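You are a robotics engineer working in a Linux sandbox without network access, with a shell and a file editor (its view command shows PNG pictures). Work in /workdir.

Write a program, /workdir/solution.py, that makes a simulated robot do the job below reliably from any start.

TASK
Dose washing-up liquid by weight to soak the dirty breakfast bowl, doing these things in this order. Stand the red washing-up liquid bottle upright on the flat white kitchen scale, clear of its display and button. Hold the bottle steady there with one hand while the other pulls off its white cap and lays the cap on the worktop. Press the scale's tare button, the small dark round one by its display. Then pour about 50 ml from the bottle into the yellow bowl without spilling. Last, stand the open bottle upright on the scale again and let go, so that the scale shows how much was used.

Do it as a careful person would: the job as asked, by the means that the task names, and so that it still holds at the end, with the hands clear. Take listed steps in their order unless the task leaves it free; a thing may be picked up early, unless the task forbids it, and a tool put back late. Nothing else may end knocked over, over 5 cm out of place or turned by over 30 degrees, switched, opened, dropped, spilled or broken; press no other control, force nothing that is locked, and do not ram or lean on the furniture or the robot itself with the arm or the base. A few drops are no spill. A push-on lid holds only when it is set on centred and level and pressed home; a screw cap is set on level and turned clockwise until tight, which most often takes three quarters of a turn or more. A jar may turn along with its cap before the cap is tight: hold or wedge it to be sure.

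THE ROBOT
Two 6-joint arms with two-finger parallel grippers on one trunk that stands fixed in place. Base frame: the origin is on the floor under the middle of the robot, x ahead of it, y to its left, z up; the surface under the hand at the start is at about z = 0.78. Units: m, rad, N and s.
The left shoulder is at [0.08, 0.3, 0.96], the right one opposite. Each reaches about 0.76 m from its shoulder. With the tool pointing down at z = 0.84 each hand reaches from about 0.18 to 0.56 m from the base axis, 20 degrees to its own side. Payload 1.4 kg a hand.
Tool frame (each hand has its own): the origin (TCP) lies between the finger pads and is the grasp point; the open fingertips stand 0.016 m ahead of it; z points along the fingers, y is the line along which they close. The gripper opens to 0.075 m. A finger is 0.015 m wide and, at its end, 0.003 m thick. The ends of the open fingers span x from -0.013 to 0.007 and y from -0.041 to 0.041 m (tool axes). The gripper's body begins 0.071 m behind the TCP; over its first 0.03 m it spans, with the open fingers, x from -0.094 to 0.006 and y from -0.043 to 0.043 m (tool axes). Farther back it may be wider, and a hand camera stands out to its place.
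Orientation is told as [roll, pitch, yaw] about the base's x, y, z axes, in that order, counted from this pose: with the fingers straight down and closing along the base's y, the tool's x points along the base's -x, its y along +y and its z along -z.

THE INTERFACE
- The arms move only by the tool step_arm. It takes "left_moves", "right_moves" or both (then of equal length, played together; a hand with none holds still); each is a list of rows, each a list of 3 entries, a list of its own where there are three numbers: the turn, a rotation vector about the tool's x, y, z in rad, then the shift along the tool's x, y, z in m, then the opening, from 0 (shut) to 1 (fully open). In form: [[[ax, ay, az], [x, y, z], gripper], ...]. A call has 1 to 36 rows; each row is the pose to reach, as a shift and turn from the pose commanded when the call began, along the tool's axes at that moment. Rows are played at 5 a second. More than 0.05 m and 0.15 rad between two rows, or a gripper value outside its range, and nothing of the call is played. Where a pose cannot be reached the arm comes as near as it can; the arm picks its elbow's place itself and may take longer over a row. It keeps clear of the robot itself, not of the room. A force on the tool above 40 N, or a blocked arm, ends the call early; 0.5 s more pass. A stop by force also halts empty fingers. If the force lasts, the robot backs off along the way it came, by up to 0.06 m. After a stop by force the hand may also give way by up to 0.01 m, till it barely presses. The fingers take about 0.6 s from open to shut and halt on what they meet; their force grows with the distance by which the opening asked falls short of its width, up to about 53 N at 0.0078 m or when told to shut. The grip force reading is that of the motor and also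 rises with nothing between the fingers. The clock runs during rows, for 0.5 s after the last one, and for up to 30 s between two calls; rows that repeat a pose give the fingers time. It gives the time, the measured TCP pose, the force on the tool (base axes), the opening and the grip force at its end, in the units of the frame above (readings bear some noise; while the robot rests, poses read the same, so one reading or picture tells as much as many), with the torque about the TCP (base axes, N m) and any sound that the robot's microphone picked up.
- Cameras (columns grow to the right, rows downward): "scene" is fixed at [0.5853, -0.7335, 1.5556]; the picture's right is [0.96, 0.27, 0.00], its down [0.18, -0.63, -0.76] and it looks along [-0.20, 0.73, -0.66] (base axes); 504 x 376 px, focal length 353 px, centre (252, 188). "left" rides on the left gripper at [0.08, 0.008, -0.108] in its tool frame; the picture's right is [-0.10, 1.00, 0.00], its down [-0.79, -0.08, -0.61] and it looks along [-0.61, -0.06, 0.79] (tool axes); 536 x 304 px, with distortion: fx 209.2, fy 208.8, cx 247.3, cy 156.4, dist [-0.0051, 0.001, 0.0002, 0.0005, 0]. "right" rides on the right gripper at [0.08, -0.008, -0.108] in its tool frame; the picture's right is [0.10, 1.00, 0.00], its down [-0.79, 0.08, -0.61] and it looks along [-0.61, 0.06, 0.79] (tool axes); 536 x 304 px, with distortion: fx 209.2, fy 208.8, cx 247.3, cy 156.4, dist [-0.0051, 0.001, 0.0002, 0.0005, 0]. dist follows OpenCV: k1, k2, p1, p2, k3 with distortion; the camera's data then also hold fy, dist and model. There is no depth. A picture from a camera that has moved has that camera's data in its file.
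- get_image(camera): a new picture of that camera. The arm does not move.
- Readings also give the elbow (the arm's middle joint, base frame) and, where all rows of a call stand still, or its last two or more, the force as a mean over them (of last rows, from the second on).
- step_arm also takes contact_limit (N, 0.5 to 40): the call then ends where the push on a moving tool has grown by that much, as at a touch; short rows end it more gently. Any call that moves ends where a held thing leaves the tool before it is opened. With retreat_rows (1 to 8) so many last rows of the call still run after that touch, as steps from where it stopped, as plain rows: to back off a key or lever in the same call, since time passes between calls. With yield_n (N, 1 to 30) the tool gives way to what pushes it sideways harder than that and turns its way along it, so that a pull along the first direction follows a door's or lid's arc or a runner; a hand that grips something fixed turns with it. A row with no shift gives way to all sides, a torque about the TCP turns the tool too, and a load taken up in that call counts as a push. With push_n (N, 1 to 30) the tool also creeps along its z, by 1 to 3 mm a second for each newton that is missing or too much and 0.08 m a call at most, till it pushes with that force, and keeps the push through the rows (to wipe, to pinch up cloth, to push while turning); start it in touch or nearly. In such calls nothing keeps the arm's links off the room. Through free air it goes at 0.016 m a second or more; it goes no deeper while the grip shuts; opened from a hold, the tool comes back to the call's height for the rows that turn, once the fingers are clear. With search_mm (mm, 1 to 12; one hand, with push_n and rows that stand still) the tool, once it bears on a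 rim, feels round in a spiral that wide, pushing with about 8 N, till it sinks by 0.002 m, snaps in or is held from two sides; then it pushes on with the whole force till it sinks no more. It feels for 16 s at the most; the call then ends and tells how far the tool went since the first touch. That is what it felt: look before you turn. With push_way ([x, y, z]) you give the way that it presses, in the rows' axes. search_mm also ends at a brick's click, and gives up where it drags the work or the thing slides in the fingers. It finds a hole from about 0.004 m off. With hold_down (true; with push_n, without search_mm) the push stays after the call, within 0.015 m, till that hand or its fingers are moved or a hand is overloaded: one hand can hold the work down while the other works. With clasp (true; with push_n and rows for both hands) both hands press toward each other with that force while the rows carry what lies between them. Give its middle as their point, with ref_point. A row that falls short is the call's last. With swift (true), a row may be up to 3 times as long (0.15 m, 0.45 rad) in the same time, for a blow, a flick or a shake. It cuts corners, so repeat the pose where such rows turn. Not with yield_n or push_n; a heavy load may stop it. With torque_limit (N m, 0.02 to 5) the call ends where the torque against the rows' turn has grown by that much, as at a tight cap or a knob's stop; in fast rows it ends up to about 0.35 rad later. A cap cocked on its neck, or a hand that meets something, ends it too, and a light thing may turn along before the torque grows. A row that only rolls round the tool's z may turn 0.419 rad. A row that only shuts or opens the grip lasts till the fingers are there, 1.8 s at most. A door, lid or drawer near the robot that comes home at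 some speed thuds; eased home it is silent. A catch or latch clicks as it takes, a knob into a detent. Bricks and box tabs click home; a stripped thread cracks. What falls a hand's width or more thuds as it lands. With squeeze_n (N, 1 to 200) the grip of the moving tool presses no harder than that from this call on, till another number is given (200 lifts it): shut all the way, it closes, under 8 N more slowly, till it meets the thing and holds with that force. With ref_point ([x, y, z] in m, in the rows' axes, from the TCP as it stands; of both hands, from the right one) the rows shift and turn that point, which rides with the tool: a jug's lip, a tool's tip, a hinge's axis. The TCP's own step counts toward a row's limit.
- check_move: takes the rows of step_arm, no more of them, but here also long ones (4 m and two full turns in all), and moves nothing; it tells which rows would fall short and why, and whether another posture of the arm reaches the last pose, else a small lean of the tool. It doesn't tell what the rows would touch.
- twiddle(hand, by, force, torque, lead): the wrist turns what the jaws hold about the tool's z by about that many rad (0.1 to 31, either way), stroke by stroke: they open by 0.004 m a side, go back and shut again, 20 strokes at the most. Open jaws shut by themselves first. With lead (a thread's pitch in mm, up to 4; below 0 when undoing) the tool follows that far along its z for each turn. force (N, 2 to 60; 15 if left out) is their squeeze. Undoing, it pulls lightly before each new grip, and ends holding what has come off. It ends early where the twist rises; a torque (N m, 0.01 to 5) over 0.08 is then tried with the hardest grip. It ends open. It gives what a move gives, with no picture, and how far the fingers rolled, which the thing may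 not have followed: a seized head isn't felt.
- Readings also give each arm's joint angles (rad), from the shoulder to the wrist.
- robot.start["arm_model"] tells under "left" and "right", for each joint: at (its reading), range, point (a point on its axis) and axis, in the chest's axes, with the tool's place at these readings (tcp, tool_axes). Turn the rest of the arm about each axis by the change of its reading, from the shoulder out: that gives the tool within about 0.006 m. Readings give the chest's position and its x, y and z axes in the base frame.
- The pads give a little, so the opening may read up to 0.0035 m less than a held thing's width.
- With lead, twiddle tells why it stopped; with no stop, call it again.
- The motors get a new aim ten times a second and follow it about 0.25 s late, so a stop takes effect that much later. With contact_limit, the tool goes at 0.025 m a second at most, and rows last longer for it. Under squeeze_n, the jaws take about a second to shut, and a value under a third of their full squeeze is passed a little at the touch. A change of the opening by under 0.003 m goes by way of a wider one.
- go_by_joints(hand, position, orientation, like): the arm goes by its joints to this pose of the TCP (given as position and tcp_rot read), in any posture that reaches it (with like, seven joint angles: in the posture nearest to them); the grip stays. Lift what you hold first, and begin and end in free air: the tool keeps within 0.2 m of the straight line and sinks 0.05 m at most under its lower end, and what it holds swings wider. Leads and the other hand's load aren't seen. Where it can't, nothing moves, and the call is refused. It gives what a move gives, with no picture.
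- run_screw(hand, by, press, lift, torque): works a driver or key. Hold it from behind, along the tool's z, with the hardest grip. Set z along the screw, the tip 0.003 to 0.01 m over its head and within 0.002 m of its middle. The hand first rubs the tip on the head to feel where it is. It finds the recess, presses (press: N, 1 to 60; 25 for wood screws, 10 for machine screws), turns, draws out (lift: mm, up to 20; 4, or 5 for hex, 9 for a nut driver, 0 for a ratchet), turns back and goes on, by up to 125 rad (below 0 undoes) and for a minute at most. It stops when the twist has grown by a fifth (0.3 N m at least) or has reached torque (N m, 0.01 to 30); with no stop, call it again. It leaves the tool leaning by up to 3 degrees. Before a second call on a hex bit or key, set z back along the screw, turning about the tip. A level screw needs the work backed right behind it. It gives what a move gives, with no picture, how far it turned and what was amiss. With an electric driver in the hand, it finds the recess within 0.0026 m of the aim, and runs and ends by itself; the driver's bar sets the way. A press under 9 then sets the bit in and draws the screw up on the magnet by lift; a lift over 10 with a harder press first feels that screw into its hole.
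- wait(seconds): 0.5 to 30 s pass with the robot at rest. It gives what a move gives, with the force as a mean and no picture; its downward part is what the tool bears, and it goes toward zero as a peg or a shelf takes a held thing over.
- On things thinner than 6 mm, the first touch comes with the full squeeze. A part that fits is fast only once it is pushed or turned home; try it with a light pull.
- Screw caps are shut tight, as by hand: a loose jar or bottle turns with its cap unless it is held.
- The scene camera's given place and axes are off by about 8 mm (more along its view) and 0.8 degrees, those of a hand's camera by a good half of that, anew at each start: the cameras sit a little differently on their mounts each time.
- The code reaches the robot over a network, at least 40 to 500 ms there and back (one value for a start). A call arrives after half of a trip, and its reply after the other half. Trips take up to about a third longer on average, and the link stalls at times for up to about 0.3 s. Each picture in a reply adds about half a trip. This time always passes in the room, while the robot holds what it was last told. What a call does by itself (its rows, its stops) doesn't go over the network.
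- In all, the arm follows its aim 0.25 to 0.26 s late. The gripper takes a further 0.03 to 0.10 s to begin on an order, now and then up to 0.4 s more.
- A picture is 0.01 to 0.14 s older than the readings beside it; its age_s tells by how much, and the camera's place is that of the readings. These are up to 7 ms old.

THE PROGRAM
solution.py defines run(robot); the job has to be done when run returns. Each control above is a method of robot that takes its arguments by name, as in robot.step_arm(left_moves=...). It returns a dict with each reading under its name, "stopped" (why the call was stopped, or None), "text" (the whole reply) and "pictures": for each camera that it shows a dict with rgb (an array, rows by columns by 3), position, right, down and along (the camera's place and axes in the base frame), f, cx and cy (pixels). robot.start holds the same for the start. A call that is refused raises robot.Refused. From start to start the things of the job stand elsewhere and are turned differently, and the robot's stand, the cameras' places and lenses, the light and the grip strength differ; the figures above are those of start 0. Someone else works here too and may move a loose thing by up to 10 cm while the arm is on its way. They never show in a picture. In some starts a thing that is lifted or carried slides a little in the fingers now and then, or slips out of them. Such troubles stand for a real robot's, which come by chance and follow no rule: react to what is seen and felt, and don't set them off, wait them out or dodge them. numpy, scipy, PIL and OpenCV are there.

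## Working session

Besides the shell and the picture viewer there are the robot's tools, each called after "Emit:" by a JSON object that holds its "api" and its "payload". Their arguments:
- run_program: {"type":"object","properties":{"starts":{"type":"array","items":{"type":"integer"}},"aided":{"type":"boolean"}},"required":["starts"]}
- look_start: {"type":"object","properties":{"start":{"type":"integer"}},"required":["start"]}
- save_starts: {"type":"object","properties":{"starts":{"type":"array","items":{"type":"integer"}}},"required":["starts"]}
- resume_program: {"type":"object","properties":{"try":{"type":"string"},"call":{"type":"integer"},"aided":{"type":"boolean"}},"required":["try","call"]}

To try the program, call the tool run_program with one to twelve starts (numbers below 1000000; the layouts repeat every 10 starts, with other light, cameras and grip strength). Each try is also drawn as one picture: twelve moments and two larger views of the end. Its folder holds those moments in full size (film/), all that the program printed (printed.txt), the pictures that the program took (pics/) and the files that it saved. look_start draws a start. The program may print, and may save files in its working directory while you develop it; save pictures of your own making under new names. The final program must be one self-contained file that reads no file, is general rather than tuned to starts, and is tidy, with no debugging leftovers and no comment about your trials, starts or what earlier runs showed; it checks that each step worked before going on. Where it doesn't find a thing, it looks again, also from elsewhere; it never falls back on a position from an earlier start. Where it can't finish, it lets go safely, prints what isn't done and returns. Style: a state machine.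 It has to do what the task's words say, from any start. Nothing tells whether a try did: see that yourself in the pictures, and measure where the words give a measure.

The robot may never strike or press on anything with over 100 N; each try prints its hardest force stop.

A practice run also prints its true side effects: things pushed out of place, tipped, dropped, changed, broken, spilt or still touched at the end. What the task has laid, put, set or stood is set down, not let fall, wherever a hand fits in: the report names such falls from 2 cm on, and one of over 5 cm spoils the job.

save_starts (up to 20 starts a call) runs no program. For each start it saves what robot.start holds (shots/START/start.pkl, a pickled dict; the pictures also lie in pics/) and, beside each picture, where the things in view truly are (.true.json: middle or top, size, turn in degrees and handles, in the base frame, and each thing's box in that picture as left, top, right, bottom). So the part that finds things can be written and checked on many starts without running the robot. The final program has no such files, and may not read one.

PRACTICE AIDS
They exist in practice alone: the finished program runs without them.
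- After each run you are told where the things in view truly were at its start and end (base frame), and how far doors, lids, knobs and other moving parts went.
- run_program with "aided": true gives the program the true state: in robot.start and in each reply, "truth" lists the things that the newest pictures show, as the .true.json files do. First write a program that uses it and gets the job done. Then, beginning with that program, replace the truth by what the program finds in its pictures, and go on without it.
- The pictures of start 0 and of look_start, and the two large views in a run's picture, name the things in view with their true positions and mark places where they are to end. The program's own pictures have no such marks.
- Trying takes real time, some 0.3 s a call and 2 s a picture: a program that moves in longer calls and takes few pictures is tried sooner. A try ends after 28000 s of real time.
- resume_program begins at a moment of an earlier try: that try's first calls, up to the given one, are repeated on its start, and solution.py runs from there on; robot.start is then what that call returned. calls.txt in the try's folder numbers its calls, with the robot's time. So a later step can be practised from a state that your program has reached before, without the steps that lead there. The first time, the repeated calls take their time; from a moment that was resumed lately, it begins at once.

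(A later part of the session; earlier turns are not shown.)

```bash
cd /workdir; wc -l src/*.py; cat src/f_job.py
```

```text
   44 src/a_head.py
  140 src/b_geom.py
  172 src/c_view.py
  375 src/d_find.py
  333 src/e_arm.py
  469 src/f_job.py
 1533 total
# ---------------------------------------------------------------- the job

class Job:
    """The state machine.  Each state is a method that returns the next state; a setback leads to `recover`."""

    def __init__(self, robot):
        self.robot, self.readings = robot, dict(robot.start)
        self.left, self.right = self.arms = [Arm(robot, side, self.readings) for side in ("left", "right")]
        self.left.other, self.right.other = self.right, self.left
        self.bottle = self.bowl = self.scale = None  # the bottle's foot, the bowl's rim, a Scale
        self.scene_error = np.zeros(3)
        self.hold = self.pour = None
        self.uncapped = self.cap_laid = self.tared = self.dosed = False
        self.used = None  # grams, as the scale last showed them
        self.pool = self.pool_error = 0.0  # millilitres as the camera sees them, and what the scale adds to that
        self.tilt = FIRST_TILT
        self.setbacks = 0
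        self.finished = False

    def run(self):
        state = self.prepare
        while state:
            try:
                state = state()
            except (Setback, self.robot.Refused) as trouble:
                print(f"Setback in {state.__name__}: {trouble}")
                self.setbacks += 1
                state = self.recover if self.setbacks <= PATIENCE + 2 else None
        steps = (("stand the bottle on the scale", self.uncapped or self.on_pan()), ("pull off the cap", self.uncapped),
                 ("lay the cap on the worktop", self.cap_laid), ("tare the scale", self.tared),
                 (f"pour {DOSE} ml", self.dosed), ("weigh the open bottle, with the hands clear", self.finished))
        undone = [step for step, done in steps if not done]
        print("Not done: " + "; ".join(undone) + "." if undone else f"Done: the scale shows that {self.used} g were used.")

    # States, in the order in which they come.

    def prepare(self):
        for arm in self.arms:
            arm.rise(WORKTOP + 0.26)
            arm.go(arm.lookout(25 * DEG))
            arm.look()
        for arm in self.arms:
            arm.go(arm.lookout())
        return self.survey

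    def survey(self):
        """Find the three things with the arms out of the way, and go on with the first step that is still open."""
        missing = [self.seek_bottle, self.seek_bowl, self.seek_scale]
        scale_unsure = False
        for view in self.overviews():
            scale_unsure |= self.seek_scale in missing and not view.fixed
            missing = [seek for seek in missing if not seek(view)]
            if not missing:
                return self.check_scale if scale_unsure else self.next_step()
        raise Setback("the bottle, the bowl or the scale cannot be found")

    def check_scale(self):
        """A hand's camera tells a distant place only roughly, so look at the scale from close by."""
        self.scale = Scale(at_height(self.face_panel().display, SCALE_TOP), self.scale.axes)
        self.park_both()
        return self.next_step()

    def next_step(self):
        if self.tared and not self.pool:
            return self.lift
        if not self.on_pan():
            return self.fetch
        if not self.uncapped:
            return self.steady
        return self.weigh if self.tared else self.tare

    def fetch(self):
        nearer = min(self.arms, key=lambda arm: np.linalg.norm(self.bottle - arm.model.root))
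        self.pick_up(nearer)
        return self.place

    def place(self):
        self.seek_scale(self.view_hold(np.inf if self.pool else 0.025))
        arm = self.hold.arm
        self.set_down(self.scale.at(PAN))
        self.park(arm)
        return self.survey

    def steady(self):
        self.take_hold(self.left, STEADYING)
        if not self.on_pan():
            raise Setback("the bottle has left the middle of the scale")
        return self.uncap

    def uncap(self):
        """Pull and rock the cap harder and harder, while the holding hand keeps the bottle down on the scale."""
        holding = self.left.pose
        self.left.go(holding, lift=-1.5)
        self.take_hold(self.right, UNCAPPING)
        pulling, heard = self.right.pose, ""
        for pull, rock in ((5, 0), (6, 3), (6, -3), (7, 5), (7, -5), (8, 8), (8, -8)):
            rocked = pulling[0], pulling[1] @ turn([0, 0, rock * DEG])
            with suppress(Blocked):
                heard += play({self.left: self.left.way_through([holding], 2.5 - pull, 0.02),
                               self.right: self.right.way_through([rocked], pull, 0.004 * pull)})
            parted = (self.right.position - pulling[0] - self.left.position + holding[0])[2] > 0.018
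            if parted:
                break
        self.uncapped = parted and ("pop" in heard or self.right.holds(CAP_WIDTH))
        play({self.left: self.left.way_through([holding], -1.5, 0.015),
              self.right: self.right.way_through([(pulling[0] + 0.05 * parted * UP, pulling[1])], 0, 0.015)})
        if not self.uncapped:
            raise Setback("the cap did not come off")
        self.right.back_off(0.1)
        return self.lay_cap

    def lay_cap(self):
        arm = self.right
        self.check_grip(arm, CAP_WIDTH, "cap")
        spot, axes = self.place_for_cap()
        arm.travel((spot + 0.1 * UP, axes), self.obstacles(arm))
        arm.slide((spot + 0.025 * UP, axes))
        arm.touch_down(at_height(arm.position, spot[2] - 0.03))
        self.check_grip(arm, CAP_WIDTH, "cap")
        arm.let_go(0.7)
        self.cap_laid = True
        arm.slide((spot + 0.1 * UP, axes))
        return self.release

    def release(self):
        self.left.let_go()
        self.left.back_off()
        self.park_both()
        return self.tare

    def tare(self):
        arm = self.right
        panel, _ = self.view_panel(self.face_panel(), 0.022, 0.012)
        arm.settle(self.panel_pose(panel, 0.012))
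        heard = arm.touch_down(self.panel_pose(panel, -0.015)[0], 0.005)
        touching = arm.pose
        for push in (2, 3, 4.5):
            if "click" not in heard:
                heard = arm.go(touching, lift=-push, stride=0.015)
        arm.go(touching, self.panel_pose(panel, 0.03))
        grams = self.read_scale(panel)
        self.tared = "click" in heard if grams is None else -3 < grams < 10
        if not self.tared:
            raise Setback("the scale does not show zero")
        return self.lift

    def lift(self):
        self.pick_up(self.right)
        return self.carry_to_bowl

    def carry_to_bowl(self):
        """Bring the bottle over the bowl, half tipped, and the other hand's camera to where it sees into the bowl."""
        self.seek_bowl(self.view_hold())
        pour = Pour.plan(self.hold, self.bowl)
        self.left.grip(0.0)
        watching = pour.watch_pose(self.left)
        position, axes = self.right.pose
        self.right.slide((at_height(position, pour.pose(0)[0][2]), axes))
        self.right.slide(pour.pose(0))
        self.view_hold()
        self.hold.view_pivot()
        self.pour = pour
        self.right.go(*[pour.pose(tilt * DEG) for tilt in (15, 30, 45, 60)])
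        self.left.travel(watching, self.obstacles(self.left))
        return self.dose

    def dose(self):
        """Pour in short dips, deeper or shallower so that each gives a few millilitres, and measure in between."""
        self.gauge()
        self.right.go(self.pour.pose(65 * DEG), self.pour.pose(self.tilt - DIP[-1]))
        while self.pool + self.pool_error < DOSE - 3:
            if self.tilt > 120 * DEG:
                raise Setback("nothing more comes out of the bottle")
            before = self.pool
            self.dip()
            self.gauge()
            self.tilt += DEG * (2 if self.pool < 0.5 else np.interp(self.pool - before, [1, 4, 10], [0.7, 0.3, -0.7]))
        self.dosed = True
        return self.put_back

    def put_back(self):
        self.stop_pouring()
        return self.place

    def weigh(self):
        grams = self.read_scale(self.face_panel())
        if grams is None:
            raise Setback("the display cannot be read")
        self.used, self.pool_error = -grams, -grams - self.pool
        self.dosed = self.used >= DOSE - DOSE_TOLERANCE
        return self.clear if self.dosed else self.lift

    def clear(self):
        self.park_both()
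        self.finished = True
        return None

    def recover(self):
        """Put down what the hands hold and draw them back; then look afresh, or give up after too many setbacks."""
        if self.hold and self.hold.arm.gap > 0.02:
            self.stop_pouring()
            self.set_down(self.bottle)
        self.hold = self.pour = None
        if self.uncapped and self.right.holds(CAP_WIDTH):
            self.lay_cap()
        for arm in self.arms:
            if gap_between(np.r_[arm.position, 0.03][None], bottle_spheres(self.bottle)) < 0:
                arm.let_go()
                arm.back_off()
        self.park_both()
        return self.survey if self.setbacks <= PATIENCE else None

    # Looking.

    def scene(self, subject=None):
        """A picture from the fixed camera.  The arms, or their parts in front of a subject, are marked as hidden."""
        view = View(self.robot.get_image(camera="scene")["pictures"]["scene"], fixed=True).moved(self.scene_error)
        for arm in self.arms:
            view.hide_spheres(arm.spheres, subject)
        return view

    def overviews(self):
        """Pictures of the worktop from one place after another."""
        yield self.scene()
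        for inward in (-50, 25, 0, 45, -25):
            for arm in self.arms:
                arm.go(arm.lookout(inward * DEG, 60 * DEG))
            yield self.scene()
            if inward > -50:
                yield from (arm.look() for arm in self.arms)

    def seek_bottle(self, view):
        found = find_bottle(view, WORKSPACE + 0.01 * UP, WORKSPACE_RADIUS)
        if found:
            view.hide_spheres(bottle_spheres(*found))
            foot = found[0] + 0.1 * (found[1] - UP)
            raised = self.scale and (np.abs(self.scale.offset(view.placed(foot, SCALE_TOP), SCALE_MIDDLE)) < SCALE_HALF).all()
            self.bottle = view.placed(foot, SCALE_TOP if raised else WORKTOP, self.bottle)
        return found is not None

    def seek_bowl(self, view):
        rim = find_bowl(view, WORKSPACE, WORKSPACE_RADIUS) if self.bowl is None else find_bowl(view, self.bowl, 0.18)
        if rim is not None:
            self.bowl = view.placed(rim, WORKTOP + BOWL_HEIGHT, self.bowl)
        return rim is not None

    def seek_scale(self, view):
        """Where the bottle or an arm hides the panel of a scale already found, it is taken to stand as it did."""
        known, levels = self.scale and self.scale.display, [0] if view.fixed else np.arange(-0.06, 0.061, 0.02)
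        if self.scale:
            scale = find_scale(view, known, 0.16, self.scale.yaws(40), levels)
        else:
            scale = find_scale(view, at_height(WORKSPACE, SCALE_TOP), 0.4, np.arange(-180, 180, 10) * DEG, levels)
        if scale:
            self.scale = Scale(view.placed(scale.display, SCALE_TOP, known), scale.axes)
            return True
        panel = np.vstack([BUTTON + 0.015 * heading(np.arange(0, 360, 60) * DEG), np.outer([-0.02, 0, 0.02], [1, 0, 0])])
        return view.fixed and self.scale is not None and not view.shows(view.project(self.scale.at(panel))).all()

    def on_pan(self):
        return self.scale is not None and np.abs(self.scale.offset(self.bottle, PAN)).max() < 0.033

    def place_for_cap(self):
        """The right hand's pose for laying the cap on a bare spot near the scale, on the robot's side of it."""
        arm, obstacles, view = self.right, self.obstacles(self.right), self.scene()
        patch = grid(*[np.arange(-0.03, 0.031, 0.005)] * 2, [-0.016]).reshape(-1, 3)

        def option(angle, dip):
            outward = heading(angle) @ self.scale.axes
            beside = SCALE_MIDDLE + outward / (np.abs(outward[:2]) / (SCALE_HALF + 0.07)).max()
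            spot = at_height(self.scale.at(beside), WORKTOP + 0.016)
            axes = aim(arm.model.bearing(spot), dip)
            colour = np.log(sample(view.rgb, view.project(spot + patch)) + 20)
            clutter = np.ptp(colour, axis=1).mean() + 0.2 * colour.std()
            strain = arm.strain([(spot + z * UP, axes) for z in (0, 0.1)], UNCAPPING.gap, obstacles, 0, 0.04)
            return strain + dip + 2 * clutter + abs(angle - np.pi), (spot, axes)

        return easiest([option(angle * DEG, dip * DEG) for angle in range(110, 251, 10) for dip in range(52, 90, 6)],
                       "lay the cap down")

    def panel_pose(self, panel, up=0.0, back=0.0):
        """The right hand's pose with its shut fingertips this far above and behind the tare button."""
        yaw = self.right.model.bearing(panel.at(BUTTON))
        axes = aim(yaw, 38 * DEG, 60 * DEG)
        return panel.at(BUTTON) - axes @ FINGERTIP + up * UP - back * heading(yaw), axes

    def face_panel(self):
        self.right.grip(0.0)
        self.right.travel(self.panel_pose(self.scale, 0.085, 0.12), self.obstacles(self.right))
        return self.view_panel(self.scale, 0.085, 0.12)[0]

    def view_panel(self, expected, up, back):
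        """Look at the display and button from close by; return where this hand sees the scale, and the picture."""
        self.right.settle(self.panel_pose(expected, up, back), 0.1 * (up + back))
        view = self.right.look()
        rough = find_scale(view, expected.display, 0.05 + 0.3 * back, expected.yaws(10), np.arange(-0.032, 0.033, 0.008))
        panel = (rough and fit_panel(view, rough)) or fit_panel(view, expected)
        if panel is None:
            raise Setback("the scale's display and button are not where they were")
        return panel, view

    def read_scale(self, panel):
        """The grams on the display once two pictures agree on them, or None."""
        seen = []
        for up, back in ((0.045, 0.04), (0.06, 0.065), (0.04, 0.03), (0.075, 0.085)):
            panel, view = self.view_panel(panel, up, back)
            seen.append(read_display(view, panel))
            if seen[-1] is not None and seen[-1] in seen[:-1]:
                return seen[-1]
        return None

    def gauge(self):
        """Look into the bowl: follow it where it is not under the lip, and measure the pool."""
        for _ in range(3):
            view = aligned_on_neck(self.left.look(), *self.hold.bottle())
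            rim = None if view is None else find_bowl(view, self.bowl, 0.13)
            pool = None if rim is None else pool_volume(view, rim)
            if pool is not None:
                break
            self.wait(1)
        else:
            raise Setback("the bowl cannot be seen under the bottle")
        self.pool = pool
        if np.linalg.norm((rim - self.bowl)[:2]) > 0.012:
            self.bowl = self.pour.rim = at_height(rim, self.bowl[2])

    # Handling.

    def wait(self, seconds):
        self.readings.update(self.robot.wait(seconds=seconds))

    def obstacles(self, arm, with_bottle=True):
        bottle = bottle_spheres(*self.hold.bottle()) if self.hold else bottle_spheres(self.bottle)
        return np.vstack([arm.other.spheres, bowl_spheres(self.bowl)] + [bottle] * with_bottle)

    def park(self, arm):
        if np.linalg.norm(arm.position - arm.lookout()[0]) > 0.02:
            arm.travel(arm.lookout(), self.obstacles(arm))

    def park_both(self):
        """Draw both arms back; where the right one is hemmed in, the left one goes first."""
        with suppress(Setback):
            self.park(self.right)
        self.park(self.left)
        self.park(self.right)

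    def take_hold(self, arm, style):
        """Come up to the standing bottle, looking at it anew at each stage, and close on its body or its cap."""
        obstacles = self.obstacles(arm, with_bottle=False)
        grasp = Grasp.plan(arm, self.bottle, style, obstacles)
        foot, axis, planned = self.bottle, UP, self.bottle

        def look_again():
            found = find_bottle(arm.look(foot + 0.17 * UP), foot, 0.12, axis, capped=style is UNCAPPING)
            if found is None or np.linalg.norm((found[0] + 0.12 * found[1] - planned)[:2]) > 0.06:
                raise Setback("the bottle is not where it was")
            return found

        arm.travel(grasp.viewpoint(arm, foot, 0.14, 0.25, obstacles), self.obstacles(arm))
        arm.grip(style.gap / FULL_GAP)
        foot, axis = look_again()
        arm.slide(grasp.viewpoint(arm, foot, 0.1, 0.16, obstacles), 0.03)
        foot, axis = look_again()
        for back in (0.065, 0.036, 0.036, 0.036):
            aimed = grasp.pose(foot, axis, back)
            arm.settle(aimed, 0.06 * back)
            foot, axis = look_again()
            if back < 0.05 and np.linalg.norm(grasp.pose(foot, axis, back)[0] - aimed[0]) < 0.005:
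                break
        else:
            raise Setback("the pictures do not agree on where the bottle is")
        arm.settle(grasp.pose(foot, axis), stride=0.01)
        arm.grip(0.0)
        if not arm.holds(style.width):
            raise Setback(f"the {arm.side} hand missed its grip")
        self.correct(at_height(arm.position - self.bottle, 0))
        return grasp

    def correct(self, error):
        """A hand has met the bottle this far from where it was seen; a small error holds for the other things too."""
        self.bottle = self.bottle + error
        if max(np.linalg.norm(error), np.linalg.norm(self.scene_error + error)) < 0.04:
            self.scene_error, self.bowl = self.scene_error + error, self.bowl + error
            self.scale = Scale(self.scale.display + error, self.scale.axes)

    def pick_up(self, arm):
        grasp = self.take_hold(arm, CARRYING)
        self.hold = Hold(arm, grasp, self.bottle)
        self.view_hold()
        arm.load = BOTTLE_WEIGHT_N
        position, axes = arm.pose
        arm.slide((position + 0.06 * UP, axes), 0.012)

    @staticmethod
    def check_grip(arm, width=BOTTLE_WIDTH, thing="bottle"):
        if not arm.holds(width):
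            raise Setback(f"the {thing} has slipped from the fingers")

    def view_hold(self, leeway=0.025):
        """Feel and see how far the bottle has slid down in the fingers; return the picture, with the bottle hidden."""
        hold, view = self.hold, self.scene(self.hold.arm.position)
        sag = bottle_sag(view, *hold.bottle(), capped=not self.uncapped)
        if hold.sag is None:
            hold.sag = sag or 0.0
        elif not hold.arm.holds(BOTTLE_WIDTH):
            hold.height = np.interp(-hold.arm.gap / 2, -BOTTLE_PROFILE[1:4, 1], BOTTLE_PROFILE[1:4, 0])
        elif sag is not None and sag - hold.sag > 0.017:
            hold.height = min(hold.height + sag - hold.sag, 0.158)
        if hold.height > CARRYING.height + leeway or hold.arm.gap < 0.02:
            raise Setback("the bottle has slid down in the fingers")
        view.hide_spheres(bottle_spheres(*hold.bottle()))
        return view

    def carry_over(self, foot):
        """Carry the bottle until it hangs above this place, as upright as the reach allows; return how it is turned."""
        hold, arm = self.hold, self.hold.arm
        obstacles = self.obstacles(arm, with_bottle=False)
        start, (position, axes) = hold.bottle()[0], arm.pose
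        above = at_height(foot, max(SCALE_TOP + 0.04, start[2]))

        def option(offset, lean):
            yaw = arm.model.bearing(foot) + arm.inward * offset
            turned = turn([0, 0, yaw]) @ turn([0, -lean, 0])
            poses = [hold.pose(place, turned) for place in (above + 0.01 * heading(yaw), foot, foot - 0.085 * heading(yaw))]
            return arm.strain(poses, FULL_GAP, obstacles, foot[2]) + abs(offset - 15 * DEG) + 10 * lean, turned

        turned = easiest([option(offset * DEG, lean * DEG) for offset in range(-60, 61, 5) for lean in (0, 3, 6, 9, 12)],
                         "set the bottle down")
        if above[2] > start[2] + 0.01:
            arm.slide((position + (above[2] - start[2]) * UP, axes))
        arm.slide(hold.pose(above, turned))
        return turned

    def set_down(self, foot):
        """Bring the bottle to a place, lower it until it stands, let go and draw back."""
        hold, arm = self.hold, self.hold.arm
        if np.linalg.norm(hold.bottle()[0] - foot) > 0.035:
            turned = self.carry_over(foot)
            self.view_hold(np.inf)
            arm.settle(hold.pose(foot + 0.025 * UP, turned), 0.004)
        arm.touch_down(at_height(arm.position, foot[2] + CARRYING.height - 0.03) + hold.excess)
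        arm.let_go()
        self.hold = None
        self.bottle = at_height(arm.position, foot[2])
        arm.back_off()

    def dip(self):
        """Tip the bottle briskly about its lip to the present tilt, and back to where nothing flows."""
        arm, resting = self.right, self.pour.pose(self.tilt - DIP[-1])
        if np.linalg.norm(arm.position - resting[0]) > 0.015:
            arm.go(resting)
        self.check_grip(arm)
        arm.go(*[self.pour.pose(self.tilt - short) for short in DIP])
        if self.pool > 25:
            self.wait(2)

    def stop_pouring(self):
        """Bring the bottle upright again.  While it was tipped, its heavy end may have turned it in the fingers."""
        if self.pour:
            self.right.go(self.pour.pose(75 * DEG), self.pour.pose(60 * DEG))
            self.park(self.left)
            self.right.go(*[self.pour.pose(tilt * DEG) for tilt in (45, 30, 15, 0)])
            pivoting = np.clip(self.hold.view_pivot(), 0, 20 * DEG)
            self.hold.allow_for(pivoting)
            self.pour, self.tilt = None, max(self.tilt - 4 * DEG - pivoting, FIRST_TILT)


def run(robot):
    Job(robot).run()
```

```bash
cd /workdir; cat src/a_head.py src/c_view.py; ls; ls dev | head -100
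```

```text
"""Dose washing-up liquid into the breakfast bowl, by weight.

The job is a state machine (class Job).  The left hand stands the bottle on the
scale and holds it there.  The right hand pulls off the cap, tares the scale,
pours while the left camera watches the bowl, puts the bottle back and reads
the display.  Things are found by fitting their known shapes to the
pictures, and each is looked at again just before it is touched.
"""
import copy
from collections import namedtuple
from contextlib import suppress

import cv2
import numpy as np
from PIL import Image, ImageDraw, ImageFont
from scipy.optimize import least_squares, minimize
from scipy.spatial.transform import Rotation

DEG = np.pi / 180
UP = np.array([0.0, 0.0, 1.0])

DOSE, DOSE_TOLERANCE = 50, 5
FIRST_TILT = 80 * DEG
DIP = np.array([4, 2, 0.7, 0, 4, 8, 8, 8]) * DEG  # how far each row of a dip stays short of its tilt
PATIENCE = 8

# Shapes of the things, in metres.
WORKTOP = 0.78
WORKSPACE, WORKSPACE_RADIUS = np.array([0.5, 0.0, WORKTOP]), 0.5
BOTTLE_PROFILE = np.array([(0.004, 0.0325), (0.149, 0.0325), (0.174, 0.0265), (0.192, 0.013), (0.21, 0.014)])
BOTTLE_WIDTH, BOTTLE_HEIGHT, BOTTLE_WEIGHT_N = 0.065, 0.21, 2.4
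LABEL_SPAN = (0.033, 0.138)
CAP_WIDTH, CAP_SPAN = 0.034, (0.196, 0.214)
BOWL_RADIUS, BOWL_HEIGHT = 0.075, 0.068
# Millilitres in the bowl, by the pool's radius and by its shade (green over blue), which deepens as it fills.
POOL_RADII = np.array([(0, 0), (0.018, 5), (0.034, 13), (0.041, 35), (0.0434, 43), (0.049, 66), (0.06, 140)])
POOL_SHADES = np.array([(0.28, 87), (0.33, 70), (0.385, 62), (0.44, 51), (0.517, 39), (0.585, 30), (0.7, 18), (0.85, 0)])
SCALE_TOP = WORKTOP + 0.018
# Parts of the scale, from the middle of its display; x runs along the lettering.
DISPLAY_HALF = np.array([0.0302, 0.012])
BUTTON, BUTTON_RADIUS = np.array([0.055, 0.0, 0.0023]), 0.009
PAN, PAN_HALF = np.array([0.0, 0.104, 0.0]), 0.07
SCALE_MIDDLE, SCALE_HALF = np.array([0.0, 0.086, 0.0]), np.array([0.085, 0.11])


# ---------------------------------------------------------------- pictures

class View:
    """A white-balanced picture with its camera, which may be off by `slack` rad.  `hidden` marks covered pixels."""

    def __init__(self, picture, fixed=False):
        self.fixed, self.slack = fixed, 0.02 if fixed else 0.07
        rgb = np.asarray(picture["rgb"], np.float32)
        pale = rgb.min(2) * (rgb.max(2) < 252)
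        white = np.median(rgb[pale >= np.percentile(pale, 85)], axis=0) + 1
        self.rgb = np.minimum(rgb * (white.min() / white), 255 * white.min() / white.max())
        self.place = np.array(picture["position"], float)
        self.axes = Rotation.from_matrix(np.array([picture[k] for k in ("right", "down", "along")]).T).as_matrix()
        self.focal = np.array([picture["f"], picture.get("fy", picture["f"])])
        self.centre = np.array([picture["cx"], picture["cy"]]) - 0.5
        self.distortion = picture.get("dist", [0.0] * 5)
        self.hidden = np.zeros(self.rgb.shape[:2], np.float32)

    def project(self, points):
        local = (points - self.place) @ self.axes
        x, y = np.moveaxis(local[..., :2] / np.maximum(local[..., 2:], 1e-3), -1, 0)
        k1, k2, p1, p2, _ = self.distortion
        x, y = np.clip(x, -9, 9), np.clip(y, -9, 9)
        r2 = np.minimum(x * x + y * y, 3)
        gain = 1 + k1 * r2 + k2 * r2 * r2
        bent = [x * gain + 2 * p1 * x * y + p2 * (r2 + 2 * x * x), y * gain + p1 * (r2 + 2 * y * y) + 2 * p2 * x * y]
        return np.stack(bent, -1) * self.focal + self.centre

    def shows(self, pixels):
        size = np.array(self.rgb.shape[1::-1])
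        return ((pixels > 2) & (pixels < size - 3)).all(-1) & (sample(self.hidden, pixels) < 0.5)

    def moved(self, shift, rotation=(0, 0, 0)):
        view = copy.copy(self)
        view.place, view.axes = self.place + shift, turn(rotation) @ self.axes
        return view

    def seen_from(self, position, axes):
        """The same view, with the camera's place and axes told in a tool's frame."""
        view = copy.copy(self)
        view.place, view.axes = axes.T @ (self.place - position), axes.T @ self.axes
        return view

    def placed(self, point, z, known=None):
        """A distant point found in this view, put at its known height.

        The fixed camera is surest of the direction.  A hand's camera only confirms a known place that lies near.
        """
        sight = point - self.place
        if self.fixed:
            return point + sight * (z - point[2]) / sight[2]
        return known if known is not None and np.linalg.norm(point - known) < 0.09 else at_height(point, z)

    def hide_own_hand(self, position, axes, gap):
        finger = 1e-3 * np.array([(6, 0, 16), (6, 3.5, 16), (-9, 0, 12), (6, 8, -11), (6, 26, -52), (6, 26, -65),
                                  (-45, 0, -40), (-45, 26, -65), (6, 0, -65), (-45, 0, -65)]) + [0, gap / 2, 0]
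        body = grid([0.006, -0.06], [-0.043, 0.043], [-0.062, -0.085]).reshape(-1, 3)
        for part in (finger, finger * [1, -1, 1], body):
            outline = cv2.convexHull(self.project(position + part @ axes.T).round().astype(np.int32))
            cv2.fillConvexPoly(self.hidden, outline, 1)
            cv2.polylines(self.hidden, [outline], True, 1, 7)

    def hide_spheres(self, spheres, subject=None):
        """Mark what these spheres cover; with a subject, only those that lie in front of it."""
        depths = (spheres[:, :3] - self.place) @ self.axes[:, 2]
        limit = np.inf if subject is None else np.linalg.norm(subject - self.place)
        for sphere, pixel, depth in zip(spheres, self.project(spheres[:, :3]), depths):
            if depth > 0.1 and np.linalg.norm(sphere[:3] - self.place) < limit:
                cv2.circle(self.hidden, (int(pixel[0]), int(pixel[1])), int(self.focal[0] * sphere[3] / depth), 1, -1)


def sample(image, pixels):
    """Bilinear values of an image at an array of pixel places."""
    flat = pixels.reshape(-1, 2)
    padded = np.zeros((-(-len(flat) // 1024) * 1024, 2), np.float32)
    padded[:len(flat)] = flat
    values = cv2.remap(image, padded.reshape(-1, 1024, 2), None, cv2.INTER_LINEAR, borderMode=cv2.BORDER_REPLICATE)
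    return values.reshape((-1,) + image.shape[2:])[:len(flat)].reshape(pixels.shape[:-1] + image.shape[2:])


def find_edges(image, pixels, normals, reach, sign=0):
    """The strongest edge along each normal (rising, falling or either), and its contrast."""
    offsets = np.arange(-reach - 1, reach + 1.01, 0.25)
    profile = sample(image, pixels[:, None] + offsets[None, :, None] * normals[:, None])
    step, offsets = profile[:, 8:] - profile[:, :-8], offsets[4:-4]
    step = np.reshape(sign, (-1, 1)) * step if np.any(sign) else np.sqrt((step ** 2).reshape(step.shape[:2] + (-1,)).mean(2))
    best = (step * (1 - 0.3 * (offsets / reach) ** 2)).argmax(1)
    contrast = step[np.arange(len(step)), best] * ((best > 0) & (best < len(offsets) - 1))
    return pixels + offsets[best][:, None] * normals, contrast


def softened(misses):
    """Misses scaled so that stray large ones count little in a least-squares fit."""
    return np.sign(misses) * np.sqrt(np.log1p(misses ** 2))


def fit_outline(view, outline, spread, passes):
    """Fit a shape's parameters to the edges in a picture.

    outline(x) gives points of the shape's contour and their outward directions, and spread how far each
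    parameter may stray from zero.  Each pass is a function that finds and weights edges near the contour.
    Blur may push all edges outward alike, which is fitted too.
    Returns the parameters, which points lie on an edge, and which are in sight.
    """
    def misses(x):
        return ((view.project(outline(x[:-1])[0]) - edges) * normals).sum(1) + x[-1]

    x = np.zeros(len(spread) + 1)
    for number, search in enumerate(passes):
        points, outward = outline(x[:-1])
        pixels = view.project(points)
        normals, in_sight = unit(view.project(points + 1e-4 * outward) - pixels), view.shows(pixels)
        edges, weights = search(pixels, normals)
        weights = np.sqrt(weights * in_sight * view.shows(edges))
        noise, bleed = (0.4, 0.1) if number >= len(passes) - 2 else (1.5, 0.5)
        scales = np.r_[spread, bleed]
        x = least_squares(lambda x: np.r_[weights * softened(misses(x) / noise), x / scales], x,
                          x_scale=scales, ftol=1e-4).x
        fit_outline.dbg=(view.project(outline(x[:-1])[0]),edges,weights>0,x)
    return x[:-1], (weights > 0) & (np.abs(misses(x)) < 1.0), in_sight


def edge_search(image, reach, sign, least, weights=1.0):
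    def search(pixels, normals):
        edges, contrast = find_edges(image, pixels, normals, reach, sign)
        return edges, (contrast > least) * weights
    return search


def split_search(chosen, first, second):
    """The first search for the chosen points of a contour, the second for the others."""
    def search(pixels, normals):
        (edges, weights), (other_edges, other_weights) = first(pixels, normals), second(pixels, normals)
        return np.where(chosen[:, None], edges, other_edges), np.where(chosen, weights, other_weights)
    return search


def seen_mean(view, values, pixels):
    """Mean of the values whose pixels are in sight (over the last axis), and their share."""
    seen = view.shows(pixels)
    return (values * seen).sum(-1) / np.maximum(seen.sum(-1), 1), seen.mean(-1)


def fit_mount(view):
    """Shift and turn of a hand camera on its mount, from the outline of the open fingers; all in the tool's frame."""
    outline = np.array([((6, 41.6, 11), (6, 45.5, -11.2)), ((6, 45.5, -11.2), (6, 62.3, -51)),
                        ((6, 62.7, -55), (6, 62.5, -63)), ((-27, 37.5, -15), (-12, 37.5, 4.5))]) * 1e-3
    points, normals = [], []
    for side in (1, -1):
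        for a, b in outline * [1, side, 1]:
            along = unit(view.project(b) - view.project(a))
            points += [a + share * (b - a) for share in (0.15, 0.38, 0.62, 0.85)]
            normals += [side * np.array([along[1], -along[0]])] * 4
        points += [[0.006, side * 0.0393, 0.016]] * 3
        normals += [[0.0, -1.0]] * 3
    points, normals, grey = np.array(points), np.array(normals), view.rgb.mean(2)
    shifts = 1e-3 * grid(np.arange(-12, 13, 1.5), np.arange(-12, 13, 1.5), np.arange(-18, 19, 2)).reshape(-1, 3)
    shifts = shifts @ view.axes.T
    pixels, levelled = view.project(points[None] - shifts[:, None]), np.clip(grey, 30, 130)
    scores = (sample(levelled, pixels + 3 * normals) - sample(levelled, pixels - 3 * normals)).mean(1)
    mount = np.r_[shifts[scores.argmax()], 0, 0, 0]

    def misses(x):
        return ((view.moved(x[:3], x[3:]).project(points) - edges) * normals).sum(1)[contrast > 15]

    for reach in (5, 3):
        edges, contrast = find_edges(grey, view.moved(mount[:3], mount[3:]).project(points), normals, reach, 1)
        mount = least_squares(lambda x: np.r_[misses(x) / 0.5, x[:3] / 0.008, x[3:] / 0.003], mount,
                              loss="soft_l1", x_scale=0.003).x
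    return mount if (np.abs(misses(mount)) < 1).sum() > 0.5 * len(points) else None

__pycache__
dev
pics
runs
shots
solution.py
src
start0
a.png
am.py
b.png
bot2.py
bot3.py
cam.py
e1.py
e2.py
e3.py
e4.py
e5.py
e6.py
e7.py
ed.py
fake.py
flow.py
g1.py
inject.py
kin.py
ld.py
lib0.py
mk.sh
mk2.sh
mont.py
ov0.png
ov12.png
ov18.png
ov2.py
ov6.png
overview.py
plan.py
slips.py
sol012.py
sol016.py
sol017.py
sol018.py
sol019.py
sv.py
t1.py
t10.py
t11.py
t12.py
t13.py
t14.py
t15.py
t16.py
t17.py
t18.py
t19.py
t2.py
t20.py
t21.py
t22.py
t23.py
t24.py
t25.py
t26.py
t27.py
t28.py
t29.py
t3.py
t30.py
t31.py
t32.py
t33.py
t34.py
t35.py
t36.py
t37.py
t38.py
t39.py
t4.py
t40.py
t41.py
t5.py
t50.py
t51.py
t52.py
t53.py
t54.py
t55.py
t56.py
t57.py
t58.py
t6.py
t7.py
t8.py
t9.py
tr.sh
trace.py
vis.py
wrap.py
x1.py
x_head.py
```

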